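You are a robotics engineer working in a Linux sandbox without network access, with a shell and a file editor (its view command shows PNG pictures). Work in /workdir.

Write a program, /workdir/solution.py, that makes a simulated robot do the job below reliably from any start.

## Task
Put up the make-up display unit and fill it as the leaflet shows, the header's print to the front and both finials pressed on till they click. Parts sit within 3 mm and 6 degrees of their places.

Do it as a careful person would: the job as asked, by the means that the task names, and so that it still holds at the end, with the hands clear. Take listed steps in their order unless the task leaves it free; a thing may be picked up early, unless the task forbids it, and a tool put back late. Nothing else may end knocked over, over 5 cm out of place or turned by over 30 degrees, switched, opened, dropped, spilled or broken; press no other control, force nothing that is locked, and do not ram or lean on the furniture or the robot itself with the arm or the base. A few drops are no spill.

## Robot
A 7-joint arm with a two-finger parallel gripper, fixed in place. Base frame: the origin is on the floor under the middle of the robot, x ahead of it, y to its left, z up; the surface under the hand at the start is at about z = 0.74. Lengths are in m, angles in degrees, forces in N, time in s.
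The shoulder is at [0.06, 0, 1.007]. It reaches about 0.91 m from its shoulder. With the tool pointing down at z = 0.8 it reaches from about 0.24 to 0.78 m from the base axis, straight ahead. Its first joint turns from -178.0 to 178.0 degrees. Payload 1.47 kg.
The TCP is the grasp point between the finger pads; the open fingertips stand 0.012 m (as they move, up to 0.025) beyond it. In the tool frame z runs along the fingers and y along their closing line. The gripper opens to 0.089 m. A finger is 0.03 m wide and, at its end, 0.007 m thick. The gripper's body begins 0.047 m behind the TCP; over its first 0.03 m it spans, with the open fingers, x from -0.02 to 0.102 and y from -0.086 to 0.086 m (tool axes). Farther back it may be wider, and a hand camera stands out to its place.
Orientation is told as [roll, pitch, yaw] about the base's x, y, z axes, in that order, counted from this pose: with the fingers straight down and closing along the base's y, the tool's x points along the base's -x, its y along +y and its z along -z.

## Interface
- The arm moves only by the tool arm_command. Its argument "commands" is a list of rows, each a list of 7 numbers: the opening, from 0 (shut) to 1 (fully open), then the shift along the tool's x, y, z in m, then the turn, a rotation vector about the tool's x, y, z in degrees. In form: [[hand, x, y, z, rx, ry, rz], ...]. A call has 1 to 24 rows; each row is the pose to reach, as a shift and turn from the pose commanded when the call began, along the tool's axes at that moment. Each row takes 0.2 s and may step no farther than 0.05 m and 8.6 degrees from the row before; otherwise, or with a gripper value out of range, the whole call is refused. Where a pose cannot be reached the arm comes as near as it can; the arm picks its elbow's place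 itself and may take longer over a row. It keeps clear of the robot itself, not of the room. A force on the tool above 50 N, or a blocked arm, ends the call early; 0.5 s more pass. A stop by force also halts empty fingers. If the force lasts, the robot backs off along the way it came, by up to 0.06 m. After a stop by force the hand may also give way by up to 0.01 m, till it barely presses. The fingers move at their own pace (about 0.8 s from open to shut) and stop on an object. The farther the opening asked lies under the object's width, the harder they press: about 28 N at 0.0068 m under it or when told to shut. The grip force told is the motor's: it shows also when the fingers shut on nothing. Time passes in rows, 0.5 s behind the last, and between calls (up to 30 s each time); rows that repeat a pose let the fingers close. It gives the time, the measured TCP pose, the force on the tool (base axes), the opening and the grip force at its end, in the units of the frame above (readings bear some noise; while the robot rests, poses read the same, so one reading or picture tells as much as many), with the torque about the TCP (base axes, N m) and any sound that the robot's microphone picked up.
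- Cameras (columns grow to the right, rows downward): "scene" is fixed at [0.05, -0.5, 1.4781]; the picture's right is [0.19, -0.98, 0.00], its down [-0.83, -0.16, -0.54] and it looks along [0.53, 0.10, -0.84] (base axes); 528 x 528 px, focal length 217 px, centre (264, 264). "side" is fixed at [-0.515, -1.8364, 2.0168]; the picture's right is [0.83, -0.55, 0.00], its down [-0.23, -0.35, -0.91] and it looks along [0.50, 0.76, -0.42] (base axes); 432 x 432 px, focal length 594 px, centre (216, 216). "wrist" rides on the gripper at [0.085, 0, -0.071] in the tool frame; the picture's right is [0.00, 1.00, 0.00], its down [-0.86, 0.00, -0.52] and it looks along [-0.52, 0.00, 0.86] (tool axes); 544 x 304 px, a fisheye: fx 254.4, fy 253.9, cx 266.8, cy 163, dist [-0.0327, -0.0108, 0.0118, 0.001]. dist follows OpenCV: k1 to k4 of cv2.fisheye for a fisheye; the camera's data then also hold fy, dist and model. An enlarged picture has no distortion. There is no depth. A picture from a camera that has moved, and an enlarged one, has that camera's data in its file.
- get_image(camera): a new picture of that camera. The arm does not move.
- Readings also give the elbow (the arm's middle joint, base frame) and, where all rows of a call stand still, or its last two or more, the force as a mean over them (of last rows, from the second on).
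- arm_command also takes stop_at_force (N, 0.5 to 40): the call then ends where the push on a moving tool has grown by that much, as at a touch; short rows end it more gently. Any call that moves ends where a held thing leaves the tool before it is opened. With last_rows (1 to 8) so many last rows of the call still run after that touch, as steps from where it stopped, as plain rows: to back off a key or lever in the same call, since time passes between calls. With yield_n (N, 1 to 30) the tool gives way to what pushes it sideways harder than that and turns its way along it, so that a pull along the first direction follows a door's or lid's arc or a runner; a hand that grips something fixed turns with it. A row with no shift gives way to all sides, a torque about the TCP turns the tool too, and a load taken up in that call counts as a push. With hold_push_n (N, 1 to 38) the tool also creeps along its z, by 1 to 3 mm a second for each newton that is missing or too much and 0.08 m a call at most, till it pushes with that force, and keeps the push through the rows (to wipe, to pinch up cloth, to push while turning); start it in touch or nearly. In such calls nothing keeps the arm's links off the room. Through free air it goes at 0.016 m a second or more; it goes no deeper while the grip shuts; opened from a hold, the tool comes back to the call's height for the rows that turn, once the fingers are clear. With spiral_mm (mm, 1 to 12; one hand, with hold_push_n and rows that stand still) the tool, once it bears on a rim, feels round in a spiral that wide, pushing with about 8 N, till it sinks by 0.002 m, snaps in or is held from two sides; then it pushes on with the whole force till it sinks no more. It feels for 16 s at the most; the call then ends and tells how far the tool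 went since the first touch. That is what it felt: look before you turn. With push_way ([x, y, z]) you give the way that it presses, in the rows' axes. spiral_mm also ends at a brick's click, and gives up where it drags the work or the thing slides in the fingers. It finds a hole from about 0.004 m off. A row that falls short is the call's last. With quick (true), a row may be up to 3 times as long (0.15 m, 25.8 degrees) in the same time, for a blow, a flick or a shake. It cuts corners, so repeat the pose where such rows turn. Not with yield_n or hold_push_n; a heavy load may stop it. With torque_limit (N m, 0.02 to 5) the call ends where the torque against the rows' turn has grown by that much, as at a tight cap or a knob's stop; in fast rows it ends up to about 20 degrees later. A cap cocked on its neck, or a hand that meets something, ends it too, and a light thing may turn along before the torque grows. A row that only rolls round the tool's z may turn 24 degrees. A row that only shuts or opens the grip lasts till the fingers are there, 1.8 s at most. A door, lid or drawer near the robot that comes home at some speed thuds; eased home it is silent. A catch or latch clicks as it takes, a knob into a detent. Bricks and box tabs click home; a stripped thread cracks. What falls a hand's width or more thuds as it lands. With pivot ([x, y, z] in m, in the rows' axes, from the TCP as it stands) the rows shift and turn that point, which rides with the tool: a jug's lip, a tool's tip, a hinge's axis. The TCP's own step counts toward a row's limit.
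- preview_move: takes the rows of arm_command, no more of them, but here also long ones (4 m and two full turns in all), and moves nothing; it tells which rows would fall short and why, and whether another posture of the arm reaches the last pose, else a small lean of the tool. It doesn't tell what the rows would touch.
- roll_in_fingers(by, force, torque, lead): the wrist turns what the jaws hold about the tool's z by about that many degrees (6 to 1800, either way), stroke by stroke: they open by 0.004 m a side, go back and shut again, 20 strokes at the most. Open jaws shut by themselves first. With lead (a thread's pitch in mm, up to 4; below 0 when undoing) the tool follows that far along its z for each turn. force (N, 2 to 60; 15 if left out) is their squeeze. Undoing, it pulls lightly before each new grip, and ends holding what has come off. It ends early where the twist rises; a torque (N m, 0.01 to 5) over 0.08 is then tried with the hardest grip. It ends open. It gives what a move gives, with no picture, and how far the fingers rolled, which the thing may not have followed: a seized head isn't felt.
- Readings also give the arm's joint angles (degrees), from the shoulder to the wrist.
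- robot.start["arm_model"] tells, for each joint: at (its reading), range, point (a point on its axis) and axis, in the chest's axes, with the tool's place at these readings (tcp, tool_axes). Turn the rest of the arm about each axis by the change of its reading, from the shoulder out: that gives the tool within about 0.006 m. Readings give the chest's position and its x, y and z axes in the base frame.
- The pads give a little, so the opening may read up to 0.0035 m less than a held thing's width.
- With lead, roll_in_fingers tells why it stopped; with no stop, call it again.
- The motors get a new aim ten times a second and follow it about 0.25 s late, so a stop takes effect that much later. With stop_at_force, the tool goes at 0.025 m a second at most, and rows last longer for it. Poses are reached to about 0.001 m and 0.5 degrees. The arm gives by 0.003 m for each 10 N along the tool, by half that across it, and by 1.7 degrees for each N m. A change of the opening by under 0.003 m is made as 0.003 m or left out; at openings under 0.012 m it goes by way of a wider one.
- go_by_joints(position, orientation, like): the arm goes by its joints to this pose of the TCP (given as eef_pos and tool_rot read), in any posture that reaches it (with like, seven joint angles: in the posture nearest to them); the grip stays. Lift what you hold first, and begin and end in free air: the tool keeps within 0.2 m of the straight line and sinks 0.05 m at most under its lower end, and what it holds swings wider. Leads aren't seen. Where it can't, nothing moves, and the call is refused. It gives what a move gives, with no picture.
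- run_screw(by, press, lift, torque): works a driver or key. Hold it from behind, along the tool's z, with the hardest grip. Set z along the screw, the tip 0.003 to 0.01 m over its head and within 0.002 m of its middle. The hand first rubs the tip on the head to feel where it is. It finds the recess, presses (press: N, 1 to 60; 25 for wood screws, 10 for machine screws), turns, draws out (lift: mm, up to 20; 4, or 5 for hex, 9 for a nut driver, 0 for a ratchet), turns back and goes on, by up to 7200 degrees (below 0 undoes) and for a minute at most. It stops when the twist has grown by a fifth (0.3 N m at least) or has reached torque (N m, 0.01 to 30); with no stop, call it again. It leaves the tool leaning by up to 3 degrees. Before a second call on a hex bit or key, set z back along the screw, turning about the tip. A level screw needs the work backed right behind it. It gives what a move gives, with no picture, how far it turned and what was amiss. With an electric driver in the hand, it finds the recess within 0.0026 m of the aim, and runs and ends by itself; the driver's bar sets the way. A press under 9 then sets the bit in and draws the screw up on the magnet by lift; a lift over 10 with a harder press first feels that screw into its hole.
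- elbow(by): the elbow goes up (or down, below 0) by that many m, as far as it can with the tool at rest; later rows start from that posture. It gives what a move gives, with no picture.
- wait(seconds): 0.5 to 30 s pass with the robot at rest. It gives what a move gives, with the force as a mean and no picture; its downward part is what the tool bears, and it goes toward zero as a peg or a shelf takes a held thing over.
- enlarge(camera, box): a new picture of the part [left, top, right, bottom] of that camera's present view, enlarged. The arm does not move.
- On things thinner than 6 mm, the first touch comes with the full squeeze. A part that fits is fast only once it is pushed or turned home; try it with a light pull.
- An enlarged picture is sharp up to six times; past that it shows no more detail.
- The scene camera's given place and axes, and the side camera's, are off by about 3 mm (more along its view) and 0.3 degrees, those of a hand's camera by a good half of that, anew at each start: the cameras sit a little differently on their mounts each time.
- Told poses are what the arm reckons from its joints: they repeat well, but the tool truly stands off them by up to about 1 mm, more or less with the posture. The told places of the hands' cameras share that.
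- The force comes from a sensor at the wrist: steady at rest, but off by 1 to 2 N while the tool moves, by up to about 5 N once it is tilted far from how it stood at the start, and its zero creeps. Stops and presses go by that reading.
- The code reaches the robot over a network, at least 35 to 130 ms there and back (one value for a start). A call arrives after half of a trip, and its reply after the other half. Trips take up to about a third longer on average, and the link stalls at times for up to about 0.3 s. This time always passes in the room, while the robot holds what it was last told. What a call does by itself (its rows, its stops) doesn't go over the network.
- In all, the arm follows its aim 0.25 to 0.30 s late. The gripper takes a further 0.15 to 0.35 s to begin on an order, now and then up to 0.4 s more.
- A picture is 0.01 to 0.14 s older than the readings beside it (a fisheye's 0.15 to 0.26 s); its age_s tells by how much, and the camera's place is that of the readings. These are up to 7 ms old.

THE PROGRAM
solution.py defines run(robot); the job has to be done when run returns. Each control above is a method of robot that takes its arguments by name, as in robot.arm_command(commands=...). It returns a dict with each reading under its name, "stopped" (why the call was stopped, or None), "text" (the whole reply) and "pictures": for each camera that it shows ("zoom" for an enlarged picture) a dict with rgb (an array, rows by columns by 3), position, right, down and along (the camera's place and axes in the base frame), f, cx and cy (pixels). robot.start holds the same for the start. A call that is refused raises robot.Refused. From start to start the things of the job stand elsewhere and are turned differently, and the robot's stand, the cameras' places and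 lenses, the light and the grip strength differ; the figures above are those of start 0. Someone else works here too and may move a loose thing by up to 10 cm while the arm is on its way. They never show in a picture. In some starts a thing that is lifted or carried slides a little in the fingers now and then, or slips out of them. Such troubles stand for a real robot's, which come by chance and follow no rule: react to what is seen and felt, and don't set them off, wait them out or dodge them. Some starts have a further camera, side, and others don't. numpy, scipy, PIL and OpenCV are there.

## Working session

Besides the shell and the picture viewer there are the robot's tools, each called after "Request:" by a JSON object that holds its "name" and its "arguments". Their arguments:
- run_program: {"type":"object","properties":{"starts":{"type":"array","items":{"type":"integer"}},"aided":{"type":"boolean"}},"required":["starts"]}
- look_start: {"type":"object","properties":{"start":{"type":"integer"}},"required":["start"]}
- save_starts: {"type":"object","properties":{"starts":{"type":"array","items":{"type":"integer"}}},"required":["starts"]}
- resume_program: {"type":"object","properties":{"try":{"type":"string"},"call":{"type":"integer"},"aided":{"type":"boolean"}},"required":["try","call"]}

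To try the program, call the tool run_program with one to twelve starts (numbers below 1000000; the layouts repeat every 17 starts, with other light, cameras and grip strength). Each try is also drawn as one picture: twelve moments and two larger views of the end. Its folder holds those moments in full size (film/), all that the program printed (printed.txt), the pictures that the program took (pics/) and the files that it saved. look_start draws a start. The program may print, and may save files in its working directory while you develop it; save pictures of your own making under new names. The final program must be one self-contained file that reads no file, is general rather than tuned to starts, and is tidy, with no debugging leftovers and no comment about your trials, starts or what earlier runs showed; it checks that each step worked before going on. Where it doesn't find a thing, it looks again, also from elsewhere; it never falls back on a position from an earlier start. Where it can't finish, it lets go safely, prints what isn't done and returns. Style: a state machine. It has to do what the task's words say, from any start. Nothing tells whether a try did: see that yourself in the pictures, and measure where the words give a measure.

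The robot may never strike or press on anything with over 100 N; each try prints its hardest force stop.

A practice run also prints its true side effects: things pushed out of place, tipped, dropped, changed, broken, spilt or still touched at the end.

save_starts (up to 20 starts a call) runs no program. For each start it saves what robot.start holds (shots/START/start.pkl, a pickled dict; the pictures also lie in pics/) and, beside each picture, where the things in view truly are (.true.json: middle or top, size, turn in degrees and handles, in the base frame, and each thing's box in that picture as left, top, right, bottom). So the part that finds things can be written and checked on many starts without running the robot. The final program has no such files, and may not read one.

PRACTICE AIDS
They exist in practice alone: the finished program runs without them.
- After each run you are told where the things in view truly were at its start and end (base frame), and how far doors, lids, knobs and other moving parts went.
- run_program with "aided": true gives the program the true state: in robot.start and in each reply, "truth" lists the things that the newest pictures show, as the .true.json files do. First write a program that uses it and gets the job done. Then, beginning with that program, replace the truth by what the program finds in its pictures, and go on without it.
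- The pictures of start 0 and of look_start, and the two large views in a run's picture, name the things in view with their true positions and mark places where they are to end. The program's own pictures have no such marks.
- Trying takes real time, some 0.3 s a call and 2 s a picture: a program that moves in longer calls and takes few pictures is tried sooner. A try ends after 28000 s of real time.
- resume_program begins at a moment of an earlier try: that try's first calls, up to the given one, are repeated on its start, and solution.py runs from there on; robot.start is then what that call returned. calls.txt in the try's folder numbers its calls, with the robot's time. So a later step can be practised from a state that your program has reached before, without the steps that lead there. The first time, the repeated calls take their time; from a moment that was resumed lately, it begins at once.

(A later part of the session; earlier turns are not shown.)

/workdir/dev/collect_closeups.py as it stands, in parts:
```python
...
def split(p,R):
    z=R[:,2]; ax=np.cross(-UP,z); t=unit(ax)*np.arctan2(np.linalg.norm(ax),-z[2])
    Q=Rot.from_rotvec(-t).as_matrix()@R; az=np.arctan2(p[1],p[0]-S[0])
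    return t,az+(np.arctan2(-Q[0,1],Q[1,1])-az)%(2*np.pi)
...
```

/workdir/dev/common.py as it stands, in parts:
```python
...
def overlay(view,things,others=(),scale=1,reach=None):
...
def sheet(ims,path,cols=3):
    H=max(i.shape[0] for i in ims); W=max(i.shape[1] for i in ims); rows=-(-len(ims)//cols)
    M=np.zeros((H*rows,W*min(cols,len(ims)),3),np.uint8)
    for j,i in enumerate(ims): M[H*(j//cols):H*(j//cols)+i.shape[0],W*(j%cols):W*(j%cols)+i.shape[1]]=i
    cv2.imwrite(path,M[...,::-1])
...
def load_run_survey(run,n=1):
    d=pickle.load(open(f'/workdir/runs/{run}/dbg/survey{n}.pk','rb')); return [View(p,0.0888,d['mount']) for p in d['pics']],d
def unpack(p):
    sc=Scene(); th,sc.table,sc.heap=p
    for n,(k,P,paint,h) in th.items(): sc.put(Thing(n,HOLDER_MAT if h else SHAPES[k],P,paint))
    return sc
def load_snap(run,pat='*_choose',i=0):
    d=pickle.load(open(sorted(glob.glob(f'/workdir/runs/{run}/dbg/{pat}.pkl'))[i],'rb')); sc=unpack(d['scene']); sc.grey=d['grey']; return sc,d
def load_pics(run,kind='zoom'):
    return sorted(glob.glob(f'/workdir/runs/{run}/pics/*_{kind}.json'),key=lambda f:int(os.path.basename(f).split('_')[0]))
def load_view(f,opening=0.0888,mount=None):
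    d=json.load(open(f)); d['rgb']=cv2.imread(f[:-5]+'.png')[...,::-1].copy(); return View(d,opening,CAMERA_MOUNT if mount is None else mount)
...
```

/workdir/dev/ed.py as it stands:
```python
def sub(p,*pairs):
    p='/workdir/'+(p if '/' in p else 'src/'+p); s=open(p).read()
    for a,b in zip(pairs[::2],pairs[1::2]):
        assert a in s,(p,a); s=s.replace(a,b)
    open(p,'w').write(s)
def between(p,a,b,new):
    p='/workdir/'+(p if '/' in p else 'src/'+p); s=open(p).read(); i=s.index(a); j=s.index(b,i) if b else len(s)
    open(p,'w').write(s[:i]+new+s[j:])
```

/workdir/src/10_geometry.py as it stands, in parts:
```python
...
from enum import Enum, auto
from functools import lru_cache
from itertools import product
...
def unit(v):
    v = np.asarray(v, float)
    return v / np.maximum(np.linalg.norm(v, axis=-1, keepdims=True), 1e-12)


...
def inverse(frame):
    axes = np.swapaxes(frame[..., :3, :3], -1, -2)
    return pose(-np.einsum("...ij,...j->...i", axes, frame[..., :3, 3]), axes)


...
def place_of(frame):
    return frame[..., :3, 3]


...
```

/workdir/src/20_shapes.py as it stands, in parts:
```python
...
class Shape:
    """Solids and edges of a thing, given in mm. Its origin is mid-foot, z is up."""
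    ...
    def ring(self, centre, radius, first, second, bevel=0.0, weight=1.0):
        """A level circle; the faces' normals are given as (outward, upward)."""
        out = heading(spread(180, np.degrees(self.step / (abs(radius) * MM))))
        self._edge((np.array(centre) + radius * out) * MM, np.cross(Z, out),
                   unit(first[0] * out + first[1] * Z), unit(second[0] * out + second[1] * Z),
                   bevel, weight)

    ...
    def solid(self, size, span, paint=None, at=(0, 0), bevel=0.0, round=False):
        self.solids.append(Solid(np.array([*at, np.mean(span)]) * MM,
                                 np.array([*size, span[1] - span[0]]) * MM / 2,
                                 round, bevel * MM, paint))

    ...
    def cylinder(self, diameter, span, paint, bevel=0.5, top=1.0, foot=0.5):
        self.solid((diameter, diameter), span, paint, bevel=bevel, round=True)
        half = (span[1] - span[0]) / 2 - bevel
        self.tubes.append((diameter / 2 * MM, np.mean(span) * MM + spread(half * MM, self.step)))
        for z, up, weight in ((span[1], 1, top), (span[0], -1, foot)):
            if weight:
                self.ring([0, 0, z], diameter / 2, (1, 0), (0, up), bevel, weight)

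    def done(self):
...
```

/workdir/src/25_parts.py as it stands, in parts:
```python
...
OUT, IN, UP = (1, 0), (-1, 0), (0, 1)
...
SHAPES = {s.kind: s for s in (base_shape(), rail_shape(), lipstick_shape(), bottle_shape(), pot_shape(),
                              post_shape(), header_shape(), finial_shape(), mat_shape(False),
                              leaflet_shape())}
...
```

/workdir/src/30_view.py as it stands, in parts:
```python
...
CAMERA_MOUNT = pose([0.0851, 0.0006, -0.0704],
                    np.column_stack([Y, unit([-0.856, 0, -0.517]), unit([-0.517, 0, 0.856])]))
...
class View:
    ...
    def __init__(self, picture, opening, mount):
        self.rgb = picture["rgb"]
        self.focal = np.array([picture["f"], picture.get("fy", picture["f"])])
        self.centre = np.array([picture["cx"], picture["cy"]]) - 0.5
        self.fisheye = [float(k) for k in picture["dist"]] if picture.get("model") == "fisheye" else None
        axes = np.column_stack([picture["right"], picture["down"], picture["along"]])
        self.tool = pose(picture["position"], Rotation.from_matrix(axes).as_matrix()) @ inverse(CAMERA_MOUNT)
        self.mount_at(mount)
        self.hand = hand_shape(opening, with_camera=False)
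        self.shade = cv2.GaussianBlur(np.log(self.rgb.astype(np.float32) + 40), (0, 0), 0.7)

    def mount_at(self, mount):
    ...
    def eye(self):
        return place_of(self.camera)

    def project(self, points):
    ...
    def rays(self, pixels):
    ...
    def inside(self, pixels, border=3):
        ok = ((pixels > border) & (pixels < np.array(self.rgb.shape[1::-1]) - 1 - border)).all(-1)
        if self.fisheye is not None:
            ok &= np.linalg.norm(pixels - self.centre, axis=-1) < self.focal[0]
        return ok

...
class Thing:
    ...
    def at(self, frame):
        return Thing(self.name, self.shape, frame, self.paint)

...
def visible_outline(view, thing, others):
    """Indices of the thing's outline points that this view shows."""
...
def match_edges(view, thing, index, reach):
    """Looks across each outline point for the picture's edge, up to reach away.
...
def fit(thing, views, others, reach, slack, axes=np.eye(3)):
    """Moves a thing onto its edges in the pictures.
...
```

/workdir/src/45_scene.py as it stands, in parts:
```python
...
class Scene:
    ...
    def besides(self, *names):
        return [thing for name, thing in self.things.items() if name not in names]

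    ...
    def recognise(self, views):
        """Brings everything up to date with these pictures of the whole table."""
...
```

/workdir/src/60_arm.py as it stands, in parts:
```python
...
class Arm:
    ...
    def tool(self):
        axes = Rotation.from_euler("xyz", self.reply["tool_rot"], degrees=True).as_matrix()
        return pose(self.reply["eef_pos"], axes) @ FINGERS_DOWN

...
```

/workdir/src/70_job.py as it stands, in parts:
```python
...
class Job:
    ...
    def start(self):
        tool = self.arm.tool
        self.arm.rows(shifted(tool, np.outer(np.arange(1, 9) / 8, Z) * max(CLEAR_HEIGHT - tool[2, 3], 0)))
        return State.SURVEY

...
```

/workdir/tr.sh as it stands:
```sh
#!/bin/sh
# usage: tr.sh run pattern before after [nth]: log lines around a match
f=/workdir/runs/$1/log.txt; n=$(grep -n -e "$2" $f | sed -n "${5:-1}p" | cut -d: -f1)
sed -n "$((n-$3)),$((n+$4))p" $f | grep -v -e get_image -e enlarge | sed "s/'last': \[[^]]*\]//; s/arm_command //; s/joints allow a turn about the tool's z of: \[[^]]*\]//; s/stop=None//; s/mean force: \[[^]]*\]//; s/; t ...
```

Request:
{"name": "run_program", "arguments": {"starts": [11,12,13,14,15,16,17,18,19,21,22,23]}}

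```text
start 11: the simulator could not run this start; take another

start 12: the simulator could not run this start; take another

start 13: the program ran to its end; ended at 933 s after 553 calls; force stops 0; side effects: none; picture: runs/021_start13/film.png
truly, at the start (base frame, m): tester unit base middle [0.482, -0.07, 0.763], turned -90.0 degrees; lipstick rail middle [0.529, 0.227, 0.764], turned 1.0 degrees; beige tester lipstick middle [0.58, 0.103, 0.785], turned -39.0 degrees; pink tester lipstick middle [0.376, 0.242, 0.785], turned 10.0 degrees; orange tester lipstick middle [0.422, 0.369, 0.777], turned 100.0 degrees; red tester lipstick middle [0.541, 0.108, 0.785], turned 147.0 degrees; purple tester lipstick middle [0.317, 0.164, 0.749], turned 4.0 degrees; brown tester lipstick middle [0.635, 0.162, 0.749], turned 10.0 degrees; pink shadow pot middle [0.379, -0.404, 0.758], turned 87.0 degrees; gold shadow pot middle [0.602, -0.507, 0.758], turned -153.0 degrees; teal shadow pot middle [0.436, -0.463, 0.76], turned -91.0 degrees; purple shadow pot middle [0.449, -0.379, 0.76], turned 163.0 degrees; light foundation bottle middle [0.554, -0.327, 0.792], turned 5.0 degrees; dark foundation bottle middle [0.353, -0.314, 0.784], turned -163.0 degrees; grooved post middle [0.528, -0.262, 0.818], turned -91.0 degrees; grooved post middle [0.526, -0.462, 0.818], turned -91.0 degrees
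truly, at the end (base frame, m): tester unit base middle [0.482, -0.07, 0.763], turned -90.0 degrees; lipstick rail middle [0.478, -0.07, 0.769], turned -90.0 degrees; beige tester lipstick middle [0.479, 0.0, 0.798], turned 0.0 degrees; pink tester lipstick middle [0.479, -0.028, 0.798], turned -90.0 degrees; orange tester lipstick middle [0.479, -0.056, 0.798], turned -2.0 degrees; red tester lipstick middle [0.479, -0.084, 0.798], turned 0.0 degrees; purple tester lipstick middle [0.478, -0.113, 0.798], turned 180.0 degrees; brown tester lipstick middle [0.478, -0.141, 0.798], turned 0.0 degrees; pink shadow pot middle [0.419, 0.02, 0.766], turned -93.0 degrees; gold shadow pot middle [0.419, -0.04, 0.766], turned -134.0 degrees; teal shadow pot middle [0.419, -0.1, 0.766], turned -42.0 degrees; purple shadow pot middle [0.418, -0.159, 0.766], turned -174.0 degrees; light foundation bottle middle [0.478, 0.04, 0.797], turned 121.0 degrees; dark foundation bottle middle [0.478, -0.18, 0.797], turned 165.0 degrees; grooved post middle [0.55, 0.035, 0.823], turned -90.0 degrees; grooved post middle [0.55, -0.175, 0.823], turned -90.0 degrees
The display unit is up and filled.

start 14: the simulator could not run this start; take another

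start 15: the simulator could not run this start; take another

start 16: the program ran to its end; ended at 969 s after 566 calls; force stops 0; side effects: none; picture: runs/021_start16/film.png
truly, at the start (base frame, m): tester unit base middle [0.537, -0.12, 0.763], turned -91.0 degrees; lipstick rail middle [0.457, 0.201, 0.764], turned -92.0 degrees; beige tester lipstick middle [0.362, 0.104, 0.749], turned 110.0 degrees; pink tester lipstick middle [0.643, 0.044, 0.785], turned -148.0 degrees; orange tester lipstick middle [0.564, 0.364, 0.749], turned 13.0 degrees; red tester lipstick middle [0.363, 0.188, 0.749], turned 88.0 degrees; purple tester lipstick middle [0.505, 0.219, 0.785], turned 99.0 degrees; brown tester lipstick middle [0.626, 0.207, 0.785], turned 151.0 degrees; pink shadow pot middle [0.54, -0.458, 0.76], turned 61.0 degrees; gold shadow pot middle [0.482, -0.306, 0.76], turned -92.0 degrees; teal shadow pot middle [0.467, -0.477, 0.76], turned -177.0 degrees; purple shadow pot middle [0.419, -0.367, 0.757], turned 163.0 degrees; light foundation bottle middle [0.512, -0.378, 0.792], turned -23.0 degrees; dark foundation bottle middle [0.583, -0.402, 0.792], turned 158.0 degrees; grooved post middle [0.572, -0.31, 0.818], turned -92.0 degrees; grooved post middle [0.566, -0.51, 0.818], turned -92.0 degrees
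truly, at the end (base frame, m): tester unit base middle [0.537, -0.12, 0.763], turned -91.0 degrees; lipstick rail middle [0.533, -0.12, 0.769], turned 89.0 degrees; beige tester lipstick middle [0.534, -0.05, 0.798], turned 89.0 degrees; pink tester lipstick middle [0.534, -0.079, 0.798], turned 179.0 degrees; orange tester lipstick middle [0.534, -0.107, 0.798], turned -91.0 degrees; red tester lipstick middle [0.532, -0.134, 0.798], turned -91.0 degrees; purple tester lipstick middle [0.533, -0.162, 0.798], turned 89.0 degrees; brown tester lipstick middle [0.533, -0.19, 0.798], turned -1.0 degrees; pink shadow pot middle [0.475, -0.029, 0.766], turned 149.0 degrees; gold shadow pot middle [0.473, -0.088, 0.766], turned -54.0 degrees; teal shadow pot middle [0.473, -0.148, 0.766], turned 84.0 degrees; purple shadow pot middle [0.472, -0.209, 0.766], turned 30.0 degrees; light foundation bottle middle [0.535, -0.01, 0.797], turned -70.0 degrees; dark foundation bottle middle [0.531, -0.23, 0.797], turned 126.0 degrees; grooved post middle [0.607, -0.016, 0.823], turned -91.0 degrees; grooved post middle [0.603, -0.226, 0.823], turned -91.0 degrees
The display unit is up and filled.

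start 17: the simulator could not run this start; take another

start 18: the program ran to its end; ended at 826 s after 493 calls; force stops 0; side effects: none; picture: runs/021_start18/film.png
truly, at the start (base frame, m): tester unit base middle [0.582, -0.07, 0.763], turned -90.0 degrees; lipstick rail middle [0.484, 0.293, 0.764], turned -15.0 degrees; beige tester lipstick middle [0.646, 0.115, 0.785], turned 52.0 degrees; pink tester lipstick middle [0.705, 0.271, 0.785], turned 42.0 degrees; orange tester lipstick middle [0.655, 0.163, 0.785], turned -27.0 degrees; red tester lipstick middle [0.692, 0.221, 0.785], turned 93.0 degrees; purple tester lipstick middle [0.662, 0.351, 0.785], turned 13.0 degrees; brown tester lipstick middle [0.493, 0.183, 0.785], turned -49.0 degrees; pink shadow pot middle [0.523, -0.355, 0.76], turned -166.0 degrees; gold shadow pot middle [0.552, -0.26, 0.76], turned 36.0 degrees; teal shadow pot middle [0.458, -0.468, 0.758], turned 176.0 degrees; purple shadow pot middle [0.64, -0.321, 0.76], turned -88.0 degrees; light foundation bottle middle [0.419, -0.272, 0.754], turned -90.0 degrees; dark foundation bottle middle [0.438, -0.377, 0.784], turned 92.0 degrees; grooved post middle [0.607, -0.26, 0.818], turned -90.0 degrees; grooved post middle [0.607, -0.46, 0.818], turned -90.0 degrees
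truly, at the end (base frame, m): tester unit base middle [0.582, -0.07, 0.763], turned -90.0 degrees; lipstick rail middle [0.579, -0.071, 0.769], turned -90.0 degrees; beige tester lipstick middle [0.579, 0.0, 0.798], turned 0.0 degrees; pink tester lipstick middle [0.579, -0.029, 0.798], turned -90.0 degrees; orange tester lipstick middle [0.579, -0.057, 0.798], turned 180.0 degrees; red tester lipstick middle [0.579, -0.085, 0.798], turned 91.0 degrees; purple tester lipstick middle [0.578, -0.113, 0.798], turned 90.0 degrees; brown tester lipstick middle [0.579, -0.141, 0.798], turned 180.0 degrees; pink shadow pot middle [0.518, 0.02, 0.766], turned -135.0 degrees; gold shadow pot middle [0.518, -0.04, 0.766], turned 28.0 degrees; teal shadow pot middle [0.518, -0.1, 0.766], turned 176.0 degrees; purple shadow pot middle [0.519, -0.16, 0.766], turned 63.0 degrees; light foundation bottle middle [0.578, 0.039, 0.797], turned 9.0 degrees; dark foundation bottle middle [0.578, -0.18, 0.797], turned 51.0 degrees; grooved post middle [0.65, 0.035, 0.823], turned -90.0 degrees; grooved post middle [0.65, -0.175, 0.823], turned -89.0 degrees
The display unit is up and filled.

start 19: the simulator could not run this start; take another

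start 21: the simulator could not run this start; take another

start 22: the program ran to its end; ended at 937 s after 585 calls; force stops 0; side effects: none; picture: runs/021_start22/film.png
truly, at the start (base frame, m): tester unit base middle [0.54, -0.069, 0.763], turned -93.0 degrees; lipstick rail middle [0.468, 0.338, 0.764], turned 95.0 degrees; beige tester lipstick middle [0.607, 0.099, 0.785], turned -11.0 degrees; pink tester lipstick middle [0.532, 0.103, 0.785], turned -175.0 degrees; orange tester lipstick middle [0.348, 0.173, 0.749], turned 9.0 degrees; red tester lipstick middle [0.672, 0.347, 0.768], turned -81.0 degrees; purple tester lipstick middle [0.663, 0.257, 0.777], turned 128.0 degrees; brown tester lipstick middle [0.577, 0.134, 0.785], turned -2.0 degrees; pink shadow pot middle [0.39, -0.345, 0.752], turned -155.0 degrees; gold shadow pot middle [0.512, -0.256, 0.76], turned 162.0 degrees; teal shadow pot middle [0.525, -0.394, 0.76], turned 176.0 degrees; purple shadow pot middle [0.509, -0.321, 0.76], turned 180.0 degrees; light foundation bottle middle [0.453, -0.316, 0.792], turned 149.0 degrees; dark foundation bottle middle [0.59, -0.334, 0.792], turned -11.0 degrees; grooved post middle [0.557, -0.26, 0.818], turned -90.0 degrees; grooved post middle [0.557, -0.46, 0.818], turned -90.0 degrees
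truly, at the end (base frame, m): tester unit base middle [0.54, -0.069, 0.763], turned -93.0 degrees; lipstick rail middle [0.536, -0.069, 0.769], turned -93.0 degrees; beige tester lipstick middle [0.54, 0.001, 0.798], turned -2.0 degrees; pink tester lipstick middle [0.539, -0.028, 0.798], turned 178.0 degrees; orange tester lipstick middle [0.537, -0.056, 0.798], turned -3.0 degrees; red tester lipstick middle [0.536, -0.083, 0.798], turned -93.0 degrees; purple tester lipstick middle [0.534, -0.111, 0.798], turned 88.0 degrees; brown tester lipstick middle [0.533, -0.14, 0.798], turned -93.0 degrees; pink shadow pot middle [0.48, 0.024, 0.766], turned -106.0 degrees; gold shadow pot middle [0.477, -0.036, 0.766], turned -58.0 degrees; teal shadow pot middle [0.474, -0.095, 0.766], turned -88.0 degrees; purple shadow pot middle [0.471, -0.156, 0.766], turned -91.0 degrees; light foundation bottle middle [0.54, 0.041, 0.797], turned -94.0 degrees; dark foundation bottle middle [0.531, -0.178, 0.797], turned -70.0 degrees; grooved post middle [0.613, 0.033, 0.823], turned -93.0 degrees; grooved post middle [0.602, -0.177, 0.823], turned -93.0 degrees
align: there is no room for the hand at the right finial
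The display unit is up and filled.

start 23: the simulator could not run this start; take another
```

```bash
cd /workdir; ls -d runs/021*; for r in runs/021*; do echo $r $(ls $r | tr '\n' ' ') $(tail -1 $r/log.txt 2>/dev/null | cut -c1-100); done; free -m; df -h /workdir | tail -1; du -sh runs; dmesg 2>/dev/null | tail -5; cat /sys/fs/cgroup/memory.events /sys/fs/cgroup/memory.max /sys/fs/cgroup/memory.peak 2>/dev/null
```

```text
runs/021_start11
runs/021_start12
runs/021_start13
runs/021_start14
runs/021_start15
runs/021_start16
runs/021_start17
runs/021_start18
runs/021_start19
runs/021_start21
runs/021_start22
runs/021_start23
runs/021_start11 dbg log.txt pics printed.txt solution.py #43 enlarge [168, 0, 386, 218]
runs/021_start12 dbg log.txt pics printed.txt solution.py #43 enlarge [169, 0, 383, 214]
runs/021_start13 calls.txt dbg film film.png log.txt pics printed.txt solution.py #553 go_by_joints {'position': [0.5135814524936104, -0.048409023281249915, 1.0457422032143147], 'ori
runs/021_start14 dbg log.txt pics printed.txt solution.py #31 enlarge [116, 4, 416, 304]
runs/021_start15 dbg log.txt pics printed.txt solution.py #31 enlarge [116, 4, 416, 304]
runs/021_start16 calls.txt dbg film film.png log.txt pics printed.txt solution.py #566 go_by_joints {'position': [0.5135814524936104, -0.048409023281249915, 1.0457422032143147], 'ori
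runs/021_start17 dbg log.txt pics printed.txt solution.py #31 enlarge [116, 4, 416, 304]
runs/021_start18 calls.txt dbg film film.png log.txt pics printed.txt solution.py #493 go_by_joints {'position': [0.5135814524936104, -0.048409023281249915, 1.0457422032143147], 'ori
runs/021_start19 dbg log.txt pics printed.txt solution.py #42 enlarge [127, 0, 427, 300]
runs/021_start21 dbg log.txt pics printed.txt solution.py #43 enlarge [146, 0, 392, 246]
runs/021_start22 calls.txt dbg film film.png log.txt pics printed.txt solution.py #585 go_by_joints {'position': [0.5135814524936104, -0.048409023281249915, 1.0457422032143147], 'ori
runs/021_start23 dbg log.txt pics printed.txt solution.py #45 enlarge [153, 1, 399, 247]
               total        used        free      shared  buff/cache   available
Mem:            3984         375        2866          13         974        3608
Swap:              0           0           0
/dev/vda        252G  6.7G   75G   9% /
5.0G	runs
```

```bash
cd /workdir && sed -n 36,90p src/40_find.py; cat dev/det2.py; cat > /tmp/a.py <<'E'
exec(open('/workdir/dev/common.py').read())
import resource,tracemalloc
def rss(): return resource.getrusage(resource.RUSAGE_SELF).ru_maxrss/1024
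print('import',rss())
views,d=load_run_survey('021_start13',1); sc=unpack(d['scene']); print([v.rgb.shape for v in views[:2]],rss())
tracemalloc.start()
for n in ('_colours','_search','_register','_find_heap'):
    def w(f,n=n):
        def g(self,*a):
            tracemalloc.reset_peak(); r=f(self,*a); print(n,getattr(a[0],'name',''),[round(x/1e6) for x in tracemalloc.get_traced_memory()],round(rss())); return r
        return g
    setattr(Scene,n,w(getattr(Scene,n)))
sc.recognise(views)
E
python3 /tmp/a.py
```

```text
def within(value, low, high, soft):
    return np.clip(np.minimum(value - low, high - value) / soft + 1, 0, 1)


class Colours:
    """Tells how much each pixel of a view looks like a paint, and which are accounted for."""

    def __init__(self, view, grey):
        self.view, self._likeness, self._votes = view, {}, {}
        smooth = cv2.GaussianBlur(view.rgb.astype(np.float32), (0, 0), 0.6 if view.fisheye else 1.0)
        self.hsv = cv2.cvtColor(smooth / grey.astype(np.float32), cv2.COLOR_RGB2HSV)
        self.grid = np.moveaxis(np.indices(view.rgb.shape[:2], np.float32)[::-1], 0, -1)
        self.free = view.inside(self.grid).astype(np.float32)
        self.cover(Thing("hand", view.hand, view.tool))

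    def keep_to(self, table):
        """Leaves out the floor, which has the colour of brass."""
        rays = self.view.rays(self.grid)
        spots = self.view.eye + rays * (TABLE_Z - self.view.eye[2]) / np.minimum(rays[..., 2:], -0.01)
        beyond = ((spots[..., :2] < table[0] + 0.008) | (spots[..., :2] > table[1] - 0.008)).any(-1)
        self.free[beyond & (cv2.dilate(self.like("floor") + self.like("black"), np.ones((5, 5))) > 0.3)] = 0
        self._votes.clear()

    def cover(self, thing):
        """Leaves out what a known thing fills, unless other things may lie on it."""
        for solid in thing.shape.solids:
            if (thing.shape.kind, solid.paint) not in (("base", "white"), ("mat", "mat")):
                pixels = self.view.project(apply(thing.pose, corners(solid)))
                hull = cv2.convexHull(np.rint(np.clip(pixels, -5000, 5000)).astype(np.int32))
                cv2.fillConvexPoly(self.free, hull, 0)
        self._votes.clear()

    def window(self, angle):
        return np.ones((int(self.view.focal[0] * angle / 2) * 2 + 1,) * 2)

    def like(self, paint):
        if paint not in self._likeness:
            hue, saturation, value = np.moveaxis(self.hsv, -1, 0)
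            if paint == "print":
                lines = cv2.morphologyEx(value, cv2.MORPH_BLACKHAT, np.ones((5, 5))) > 0.08 * value + 0.02
                paper = cv2.dilate(self.like("table") + self.like("white"), np.ones((5, 5))) > 0.5
                likeness = cv2.morphologyEx(lines * paper * self.free, cv2.MORPH_CLOSE, self.window(0.14))
            elif paint == "spot":
                around = cv2.morphologyEx(value, cv2.MORPH_CLOSE, self.window(0.12))
                likeness = within(value / (around + 0.01), -1, 0.66, 0.1) * within(saturation, -1, 0.13, 0.05)
                likeness = cv2.morphologyEx(likeness * (value < 0.5), cv2.MORPH_CLOSE, self.window(0.025))
            else:
                middle, half, *ranges = PAINTS[paint]
                likeness = (within((hue - middle + 180) % 360 - 180, -half, half, 4)
                            * within(saturation, *ranges[:2], 0.05) * within(value, *ranges[2:], 0.08))
            self._likeness[paint] = likeness.astype(np.float16)
        return self._likeness[paint].astype(np.float32)

    def votes(self, paint):
        """For each pixel: 1 speaks for the paint, -1 against it. Glare and other parts say little."""
exec(open('/workdir/dev/common.py').read())
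for s in map(int,sys.argv[1].split(',')):
    vs,sc=load_sv(s); th=truth_things(layout_truth(s)); t0=time.time()
    sc.recognise(vs); t1=time.time(); line=['**MISS '+t.name for t in sc.missing()]
    cols=[Colours(v,sc.grey) for v in vs]; zs=[v for v in vs if v.fisheye is None]
    for f in sc.things.values():
        m=[t for t in th if t.kind==f.kind and t.paint==f.paint]; note=''
        e=fit(f,zs,sc.besides(f.name),0.001,NEAR).share; c=paint_seen(f,cols,sc.besides(f.name))[0]
        if m:
            t=min(m,key=lambda t:np.linalg.norm(t.middle-f.middle)); d=np.linalg.norm(np.array(t.t['centre'])-f.middle)*1000
            if d>3.5 or abs(f.tilt-t.t['tilt'])>4: note+=f'**BAD d{d:.0f} tilt {f.tilt:.0f}/{t.t["tilt"]}'
        if f.kind=='header' and abs(bearing(f.pose[:3,0])+90)>15: note+=' **yaw %.0f'%bearing(f.pose[:3,0])
        if f.kind=='finial' and (f.tilt>2 or os.environ.get('F')): note+=' %s t%.0f'%((place_of(f.pose)*1000).round().astype(int).tolist(),f.tilt)
        if f.kind!='leaflet' and (note or e<float(os.environ.get('E',.47)) or c<0.25 and f.kind!='header'): line.append(f'{f.name} {e:.2f}/{c:.2f}'+note)
    print(s,'%.0fs'%(t1-t0),'' if sum(t.shape is HOLDER_MAT for t in sc.besides())==1 else '**holders','; '.join(line),flush=True)
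    pickle.dump(pack(sc),open(f'/workdir/sv/scene{s}.pkl','wb'))
import 82.97265625
[(304, 544, 3), (544, 544, 3)] 169.83203125
_colours  [129, 155] 313
_search leaflet [194, 287] 454
_search first mat [194, 207] 454
_search second mat [194, 207] 454
_register  [175, 177] 454
_search rail [252, 273] 454
_search pink pot [272, 281] 454
_search gold pot [259, 265] 454
_search teal pot [259, 266] 454
_search purple pot [275, 283] 454
_search light bottle [275, 305] 470
_search dark bottle [277, 303] 470
_search pink lipstick [270, 279] 470
_search orange lipstick [277, 285] 470
_search red lipstick [291, 303] 470
_search purple lipstick [293, 301] 470
_search beige lipstick [305, 323] 483
_search brown lipstick [309, 322] 483
_search left finial [305, 327] 489
_search right finial [305, 327] 489
_register  [286, 288] 489
_find_heap  [296, 324] 489
```

```bash
cd /workdir && python3 - <<'E'
exec(open('dev/ed.py').read())
sub('10_geometry.py','from functools import lru_cache','from functools import cached_property, lru_cache')
sub('30_view.py','''        self.shade = cv2.GaussianBlur(np.log(self.rgb.astype(np.float32) + 40), (0, 0), 0.7)
''','''
    @cached_property
    def shade(self):
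        return cv2.GaussianBlur(np.log(self.rgb.astype(np.float32) + 40), (0, 0), 0.7)

    @property
    def grid(self):
        """The column and row of each pixel."""
        return np.moveaxis(np.indices(self.rgb.shape[:2], np.float32)[::-1], 0, -1)
''')
sub('40_find.py','''cv2.COLOR_RGB2HSV)
        self.grid = np.moveaxis(np.indices(view.rgb.shape[:2], np.float32)[::-1], 0, -1)
        self.free = view.inside(self.grid)''','''cv2.COLOR_RGB2HSV).astype(np.float16)
        self.free = view.inside(view.grid)''','self.view.rays(self.grid)','self.view.rays(self.view.grid)','c.grid[','c.view.grid[',
'np.moveaxis(self.hsv, -1, 0)','cv2.split(self.hsv.astype(np.float32))',
'''likeness.astype(np.float16)
        return self._likeness[paint].astype(np.float32)''','''np.rint(likeness * 255).astype(np.uint8)
        return self._likeness[paint] * np.float32(1 / 255)''')
E
grep -n "\.grid" src/*.py dev/*.py | grep -v "view.grid"; time python3 /tmp/a.py | tail -3; cd /workdir; W=200 ./tr.sh 021_start22 TROUBLE 16 3; grep -n "plan.*finial" runs/021_start22/log.txt
```

```text
_search right finial [188, 210] 338
_register  [170, 171] 338
_find_heap  [175, 203] 338
#475 {'n': 4, } -> t786.2 p[0.4138, 0.1362, 0.8022] r[-0.4, 0.0, -161.0] F[-0.1, 0.1, -0.6] w0.0248 q[15, 1, 6, 147, 1, 32, 1]
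#476 {'n': 12, } -> t789.6 p[0.6006, -0.1783, 0.9402] r[0.2, 0.1, 161.9] F[0.0, 0.1, -0.4] w0.0248 q[-7, 21, -13, 95, 5, 65, -3]
== align after #477 right finial
   held foot shift [0.1  0.34 0.79] turn [ 0.    0.06 -0.  ] share 0.48/0.46/18 ok=True
   locate right post [ 601.7 -178.2  753. ] tilt 0.1 yaw -93.2 moved [ 0.4 -0.2  0.2] share 0.90/0.90/39
#479 {'n': 1, } -> t792.2 p[0.6012, -0.1775, 0.94] r[0.2, 0.1, 162.0] F[-0.1, 0.1, -0.5] w0.0248 q[-7, 21, -13, 95, 5, 65, -3]
#480 {'stop_at_force': 6.0, 'n': 5, } -> t794.0 p[0.6012, -0.1776, 0.9277] r[0.2, 0.1, 161.9] F[0.1, 0.1, -0.6] w0.0248 q[-7, 21, -13, 96, 5, 63, -3]
   held foot shift [0. 0. 0.] turn [0. 0. 0.] share 0.45/0.45/18 ok=False
   locate right post [ 601.3 -178.1  753. ] tilt 0.1 yaw -92.7 moved [-0.4  0.1  0. ] share 0.84/0.84/21
#482 {'n': 6, } -> t797.2 p[0.6013, -0.1777, 0.9727] r[0.2, 0.1, 161.9] F[0.0, 0.1, -0.7] w0.0248 q[-7, 20, -13, 91, 4, 70, -3]
   held foot shift [ 0.65  0.08 -4.05] turn [  0.01 -25.22   0.  ] share 0.61/0.59/30 ok=True
   locate right post [ 602.1 -178.2  753. ] tilt 0.1 yaw -93.0 moved [ 0.8 -0.1  0. ] share 0.93/0.94/62
!! TROUBLE there is no room for the hand at the right finial
== recover after #483 right finial
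== put_back after #483 right finial
#484 {'n': 12, } -> t801.6 p[0.4121, 0.1354, 0.8068] r[-0.2, -0.1, -161.2] F[0.1, -0.1, -0.4] w0.0248 q[14, 0, 7, 148, 0, 33, 2]
732:   plan left finial -> left finial mark 11.9 lean 0 w 0.0245 grip [ 0.  0. 28.] q7 -1/6 cpu 1.0
768:   plan left finial -> left finial mark 6.8 lean 0 w 0.0 grip [ 0.  0. 45.] q7 6/6 cpu 0.1
787:   plan right finial -> right finial mark 11.9 lean 0 w 0.0245 grip [ 0.  0. 28.] q7 2/-0 cpu 0.7
886:   plan right finial -> right finial mark 11.9 lean 0 w 0.0245 grip [ 0.  0. 28.] q7 6/-0 cpu 0.6
921:   plan right finial -> right finial mark 6.8 lean 0 w 0.0 grip [ 0.  0. 45.] q7 -1/-1 cpu 0.1
real	1m36.041s
user	1m40.632s
sys	0m0.594s
```

```bash
cd /workdir && cat dev/pics.py dev/heldtest.py; W=200 ./tr.sh 021_start22 TROUBLE 0 12; ls runs/021_start22/dbg | grep -A8 0477 | tr '\n' ' '; grep -h "held foot" -B0 runs/02[01]_*/log.txt | awk '{print $(NF-1)}' | awk -F/ '$3<26' | sort | tr '\n' ' '
```

```text
import sys,glob,cv2,numpy as np
ims=[]
S=int(sys.argv[1])
for a in sys.argv[2:]:
    run,pat=a.split(':'); 
    for f in sorted(glob.glob(f'/workdir/runs/{run}/dbg/{pat}*.jpg'))[:1]:
        im=cv2.resize(cv2.imread(f),(S,S),interpolation=cv2.INTER_AREA); cv2.putText(im,f.split('/')[-3][4:]+' '+f.split('/')[-1][:-4],(3,12),0,0.45,(0,255,255)); ims.append(im)
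c=min(len(ims),max(1,1250//S)); ims+=[0*ims[0]]*(-len(ims)%c)
cv2.imwrite('/workdir/v/a.png',np.vstack([np.hstack(ims[i:i+c]) for i in range(0,len(ims),c)]))
exec(open('/workdir/dev/common.py').read())
rng=np.random.default_rng(1)
def cases(run):
    fs=load_pics(run); eyes=np.array([json.load(open(f))['position'] for f in fs]); snaps=sorted(glob.glob(f'/workdir/runs/{run}/dbg/*.pkl'))
    for f in snaps:
        if f.endswith(('_align.pkl','_insert.pkl','_set_down.pkl')):
            d=pickle.load(open(f,'rb')); e=np.linalg.norm(eyes-place_of(d['tool']@CAMERA_MOUNT),axis=1)
            if e.min()<0.0004:
                n,k,P,paint=d['move']['thing']; v=load_view(fs[e.argmin()],d['width'],d['mount'])
                yield os.path.basename(f)[:-4],Thing(n,SHAPES[k],v.tool@inverse(d['grip']),paint),v,unpack(d['scene']).besides(n)
def diff(a,b,v):
    A,B=inverse(v.tool)@a.pose,inverse(v.tool)@b.pose; return (place_of(B)-place_of(A))[[0,2]]*1000,turn_of(B@inverse(A))[1]
for run in sys.argv[1:]:
    ok=n=0
    for name,t,v,o in cases(run):
        r=fit_held(t,v,o); 
        if r is None: print(run,name,t.name,'NONE'); continue
        d,a=diff(t,r.thing,v)
        if abs(d).max()>1.6 or abs(a)>1.2: print(run,name,t.name,'moved',d.round(1),'%.1f'%a,'%.2f %.2f %.0f'%r[1:])
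        if os.environ.get('P'):
            g=-v.tool[2,:3]*[1,0,1]; s=unit(g)*rng.uniform(2,14)*MM; ang=rng.choice([0,0,rng.uniform(-12,12)])
            w=r.thing.at(v.tool@pose(-s)@turn(ang*Y)@inverse(v.tool)@r.thing.pose); r2=fit_held(w,v,o); n+=1
            d,a=diff(r.thing,r2.thing if r2 else w,v)
            if abs(d[0])>1.2 or abs(d[1])>2.5 or abs(a)>1.5: print('   ',name,t.name,'slide %.0f %.0f'%(np.linalg.norm(s)*1000,ang),'err',d.round(1),'%.1f'%a,r2 and '%.2f %.2f %.0f'%r2[1:],'vs %.2f %.2f %.0f'%r[1:])
            else: ok+=1
    print(run,ok,'/',n)
!! TROUBLE there is no room for the hand at the right finial
== recover after #483 right finial
== put_back after #483 right finial
#484 {'n': 12, } -> t801.6 p[0.4121, 0.1354, 0.8068] r[-0.2, -0.1, -161.2] F[0.1, -0.1, -0.4] w0.0248 q[14, 0, 7, 148, 0, 33, 2]
   held foot shift [-0.03 -0.03 -0.13] turn [0.08 0.01 0.04] share 0.61/0.60/30 ok=True
#486 {'n': 4, } -> t804.3 p[0.4038, 0.1317, 0.801] r[0.1, 25.0, -160.9] F[0.6, 0.0, -0.1] w0.0248 q[4, -4, 18, 169, 1, -10, 2]
#487 {'stop_at_force': 3.0, 'n': 22, } -> t807.8 p[0.404, 0.1319, 0.7793] r[0.2, 25.0, -160.8] F[0.5, -0.1, -0.2] w0.0248 q[3, 3, 23, 168, 15, -16, -9] stop=stopped in row 14: the force on the tool ch
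#488 {'n': 1, } -> t809.2 p[0.4039, 0.1319, 0.7792] r[0.2, 25.0, -160.8] F[0.5, -0.2, 0.0] w0.0341 q[3, 3, 23, 168, 15, -16, -9]
== recover after #488 right finial
== survey after #488 
#489 {'n': 9, } -> t812.1 p[0.4029, 0.1317, 1.1] r[0.1, 25.0, -160.8] F[0.5, 0.0, -0.2] w0.0341 q[20, -42, 1, 139, 0, 57, 2]
#490 {'n': 1, } -> t813.2 p[0.4284, 0.1398, 1.0999] r[0.1, 24.9, -160.8] F[0.5, 0.1, 0.0] w0.0341 q[20, -36, 1, 136, 0, 55, 2]
0477_align.pkl 0478_right_post.jpg 0481_held.jpg 0481_right_post.jpg 0483_put_back.pkl 0483_recover.pkl 0483_right_post.jpg 0488_recover.pkl 0488_survey.pkl -- -- -- -- -- -- -- -- -- -- -- -- -- -- -- -- -- -- -- -- -- -- -- -- -- -- -- -- -- -- -- -- -- -- -- -- -- -- -- -- -- -- -- -- -- -- -- -- -- -- -- -- -- -- -- -- -- -- -- -- -- -- -- -- -- -- -- -- -- -- -- -- -- -- -- -- -- -- -- -- -- -- -- -- -- -- -- -- -- -- -- -- -- -- -- -- -- -- -- -- -- -- -- -- -- -- -- -- -- -- -- -- -- -- -- -- -- -- -- -- -- -- -- -- -- -- -- -- -- -- -- -- -- -- -- -- -- -- -- -- -- -- -- -- -- -- -- -- -- -- -- -- -- -- -- -- -- -- -- -- -- -- -- -- -- -- -- -- -- -- -- -- -- -- -- -- -- -- -- -- -- -- -- -- -- -- -- -- -- -- -- -- -- -- -- -- -- -- -- -- -- -- -- -- -- -- -- -- -- -- -- -- -- -- -- -- -- -- -- -- -- -- -- -- -- -- -- -- -- -- -- -- -- -- -- -- -- -- -- -- -- -- -- -- -- -- -- -- -- -- -- -- -- -- -- -- -- -- -- -- -- -- -- -- -- -- -- -- -- -- -- -- -- -- -- -- -- -- -- -- -- -- -- -- -- -- -- -- -- -- -- -- -- -- -- -- -- -- -- -- -- -- -- -- -- -- -- -- -- -- -- -- -- -- -- -- -- -- -- -- -- -- -- -- -- -- -- -- -- -- -- -- -- -- -- -- -- -- -- -- -- -- -- -- -- -- -- -- -- -- -- -- -- -- -- -- -- -- -- -- -- -- -- -- -- -- -- -- -- -- -- -- -- -- -- -- -- -- -- -- -- -- -- -- -- -- -- -- -- -- -- -- -- -- -- -- -- -- -- -- -- --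 -- -- -- 0.45/0.45/18 0.45/0.45/18 0.46/0.44/18 0.46/0.45/19 0.46/0.46/19 0.46/0.46/19 0.47/0.48/20 0.48/0.45/19 0.48/0.46/18 0.48/0.47/19 0.48/0.47/20 0.48/0.48/20 0.48/0.48/21 0.48/0.49/19 0.48/0.49/20 0.49/0.46/19 0.49/0.47/19 0.49/0.48/19 0.49/0.50/21 0.49/0.50/21 0.50/0.46/19 0.50/0.48/19 0.50/0.48/19 0.50/0.48/20 0.50/0.49/18 0.50/0.51/19 0.50/0.51/19 0.50/0.51/21 0.51/0.47/19 0.51/0.50/19 0.51/0.51/19 0.51/0.51/21 0.51/0.52/20 0.52/0.50/20 0.52/0.52/19 0.52/0.53/19 0.53/0.52/20 0.53/0.53/19 0.53/0.54/19 0.53/0.54/19 0.54/0.52/19 0.54/0.55/19 0.60/0.61/20 0.61/0.61/20 0.61/0.62/20 0.65/0.66/20 0.66/0.67/20 0.79/0.80/15 0.82/0.82/15 
```

```bash
cd /workdir && cat > /tmp/a.py <<'E'
exec(open('/workdir/dev/common.py').read())
run='021_start22'; sc,d=load_snap(run,'0477_align'); fs=load_pics(run); 
_,d2=load_snap(run,'0483_recover')
n,k,P,paint=d['move']['thing']; ims=[]
eyes=np.array([json.load(open(f))['position'] for f in fs]); i=np.linalg.norm(eyes-place_of(d['tool']@CAMERA_MOUNT),axis=1).argmin()
for f in fs[i:i+4]:
    v=load_view(f,d['width'],d['mount']); t=Thing(n,SHAPES[k],v.tool@inverse(d['grip']),paint); t2=t.at(v.tool@inverse(d2['grip']))
    g=np.uint8(255*(v.rgb/255.)**0.6); v.rgb=g
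    ims+=[cv2.resize(x,(400,400)) for x in (g,overlay(v,[t]),overlay(v,[t2]))]
sheet(ims[3:],'/workdir/v/a.png',3)
E
python3 /tmp/a.py
```

```text
(no output)
```

View /workdir/v/a.png

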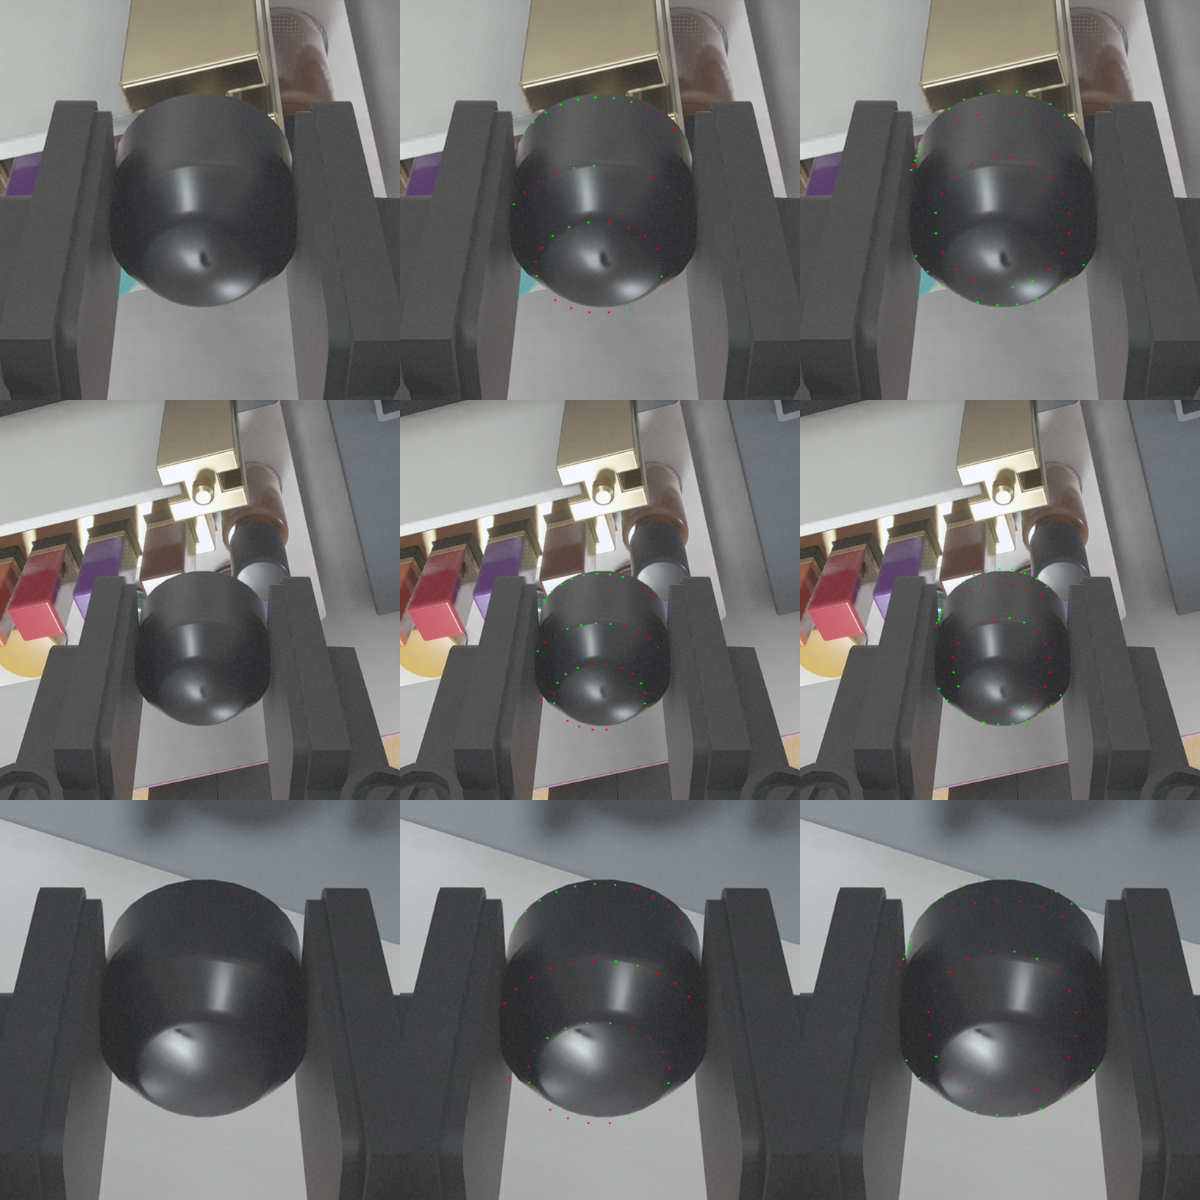

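```bash
cd /workdir && cat > dev/fincases.py <<'E'
exec(open('/workdir/dev/common.py').read())
def fin_cases(runs,kind='finial'):
    out=[]
    for run in runs:
        fs=load_pics(run); eyes=np.array([json.load(open(f))['position'] for f in fs])
        for f in sorted(glob.glob(f'/workdir/runs/{run}/dbg/*.pkl')):
            st=f[:-4].split('/')[-1][5:]
            if st not in('insert','grasp','choose'): continue
            d=pickle.load(open(f,'rb'))
            if not d['move'] or d['move']['thing'][1]!=kind: continue
            e=np.linalg.norm(eyes-place_of(d['tool']@CAMERA_MOUNT),axis=1)
            if e.min()>0.0004: continue
            n,k,P,paint=d['move']['thing']; v=load_view(fs[e.argmin()],d['width'],d['mount']); sc=unpack(d['scene'])
            P=v.tool@inverse(d['grip']) if st=='insert' else sc.things[n].pose
            out.append((run,st,Thing(n,SHAPES[k],P,paint),v,sc.besides(n)))
    return out
RUNS=[os.path.basename(r) for r in sorted(glob.glob('/workdir/runs/02*')) if os.path.exists(r+'/film.png')]
E
cat > /tmp/a.py <<'E'
exec(open('/workdir/dev/fincases.py').read())
C=fin_cases(RUNS); print(len(C))
def shape(r1,h1,r2,h2,w1=1,w2=.6):
    s = Shape("finial", 1.5, 0)
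    s.cylinder(2*r1, (0, h1), "spot", bevel=0.3, top=0)
    s.solid((2*r2, 2*r2), (h1, h2), "spot", round=True)
    n=unit([h2-h1,r1-r2])
    s.ring([0, 0, h1], r1, OUT, n,weight=w1); s.ring([0, 0, h2], r2, n, (0.25, 1), weight=w2)
    return s.done()
def score(p,verbose=False):
    sh=shape(*p); tot={}
    for run,st,t,v,o in C:
        t=Thing(t.name,sh,t.pose)
        r=fit(t,[v],o,0.0012,(1,1,1,.3,.3,.3) if st=='insert' else (2,2,.05,.05,.05,1))
        idx=visible_outline(v,r.thing,o); m=match_edges(v,r.thing,idx,0.001)
        tot.setdefault(st,[]).append((m.weight*m.strength/(1+(m.offsets/0.00025)**2)).sum()/m.weight.sum())
    if verbose: print({k:np.round(np.mean(x),3) for k,x in tot.items()})
    return np.mean([np.mean(x) for x in tot.values()])
p=np.array([12.25,14.4,7.9,19.5]); best=score(p,True)
for step in (0.5,0.25,0.12):
    for it in range(4):
        ch=False
        for d in list(np.eye(4))+[np.array([0,0,1,-1.]),np.array([0,0,1,1.]),np.array([0,1,0,1.])]:
            for sg in (1,-1):
                q=p+sg*step*d; s=score(q)
                if s>best: best,p,ch=s,q,True; break
        print(step,p,round(best,4),flush=True)
        if not ch: break
score(p,True)
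sh=shape(*p); ims=[]
for run,st,t,v,o in C[:6]+C[-6:]:
    r=fit(Thing(t.name,sh,t.pose),[v],o,0.0012,(1,1,1,.3,.3,.3) if st=='insert' else (2,2,.05,.05,.05,1)); v.shade; v.rgb=np.uint8(255*(v.rgb/255.)**0.6)
    im=overlay(v,[r.thing],o); c=v.project(r.thing.corners); a=np.clip(c.min(0)-15,0,None).astype(int); b=(c.max(0)+15).astype(int); ims.append(cv2.resize(im[a[1]:b[1],a[0]:b[0]],(300,300)))
sheet(ims,'/workdir/v/a.png',4)
E
time python3 /tmp/a.py
```

```text
48
{'grasp': np.float64(0.657), 'insert': np.float64(0.492), 'choose': np.float64(0.543)}
0.5 [12.25 14.9   8.4  19.  ] 0.5875
0.5 [12.25 14.9   8.4  19.  ] 0.5875
0.25 [12.25 14.65  8.15 19.25] 0.5882
0.25 [12.25 14.65  8.15 19.25] 0.5882
0.12 [12.37 14.41  8.15 19.13] 0.6056
0.12 [12.37 14.29  8.27 19.01] 0.609
0.12 [12.37 14.29  8.39 18.89] 0.6092
0.12 [12.37 14.29  8.39 18.89] 0.6092
{'grasp': np.float64(0.655), 'insert': np.float64(0.524), 'choose': np.float64(0.649)}
real	0m41.857s
user	0m40.198s
sys	0m0.471s
```

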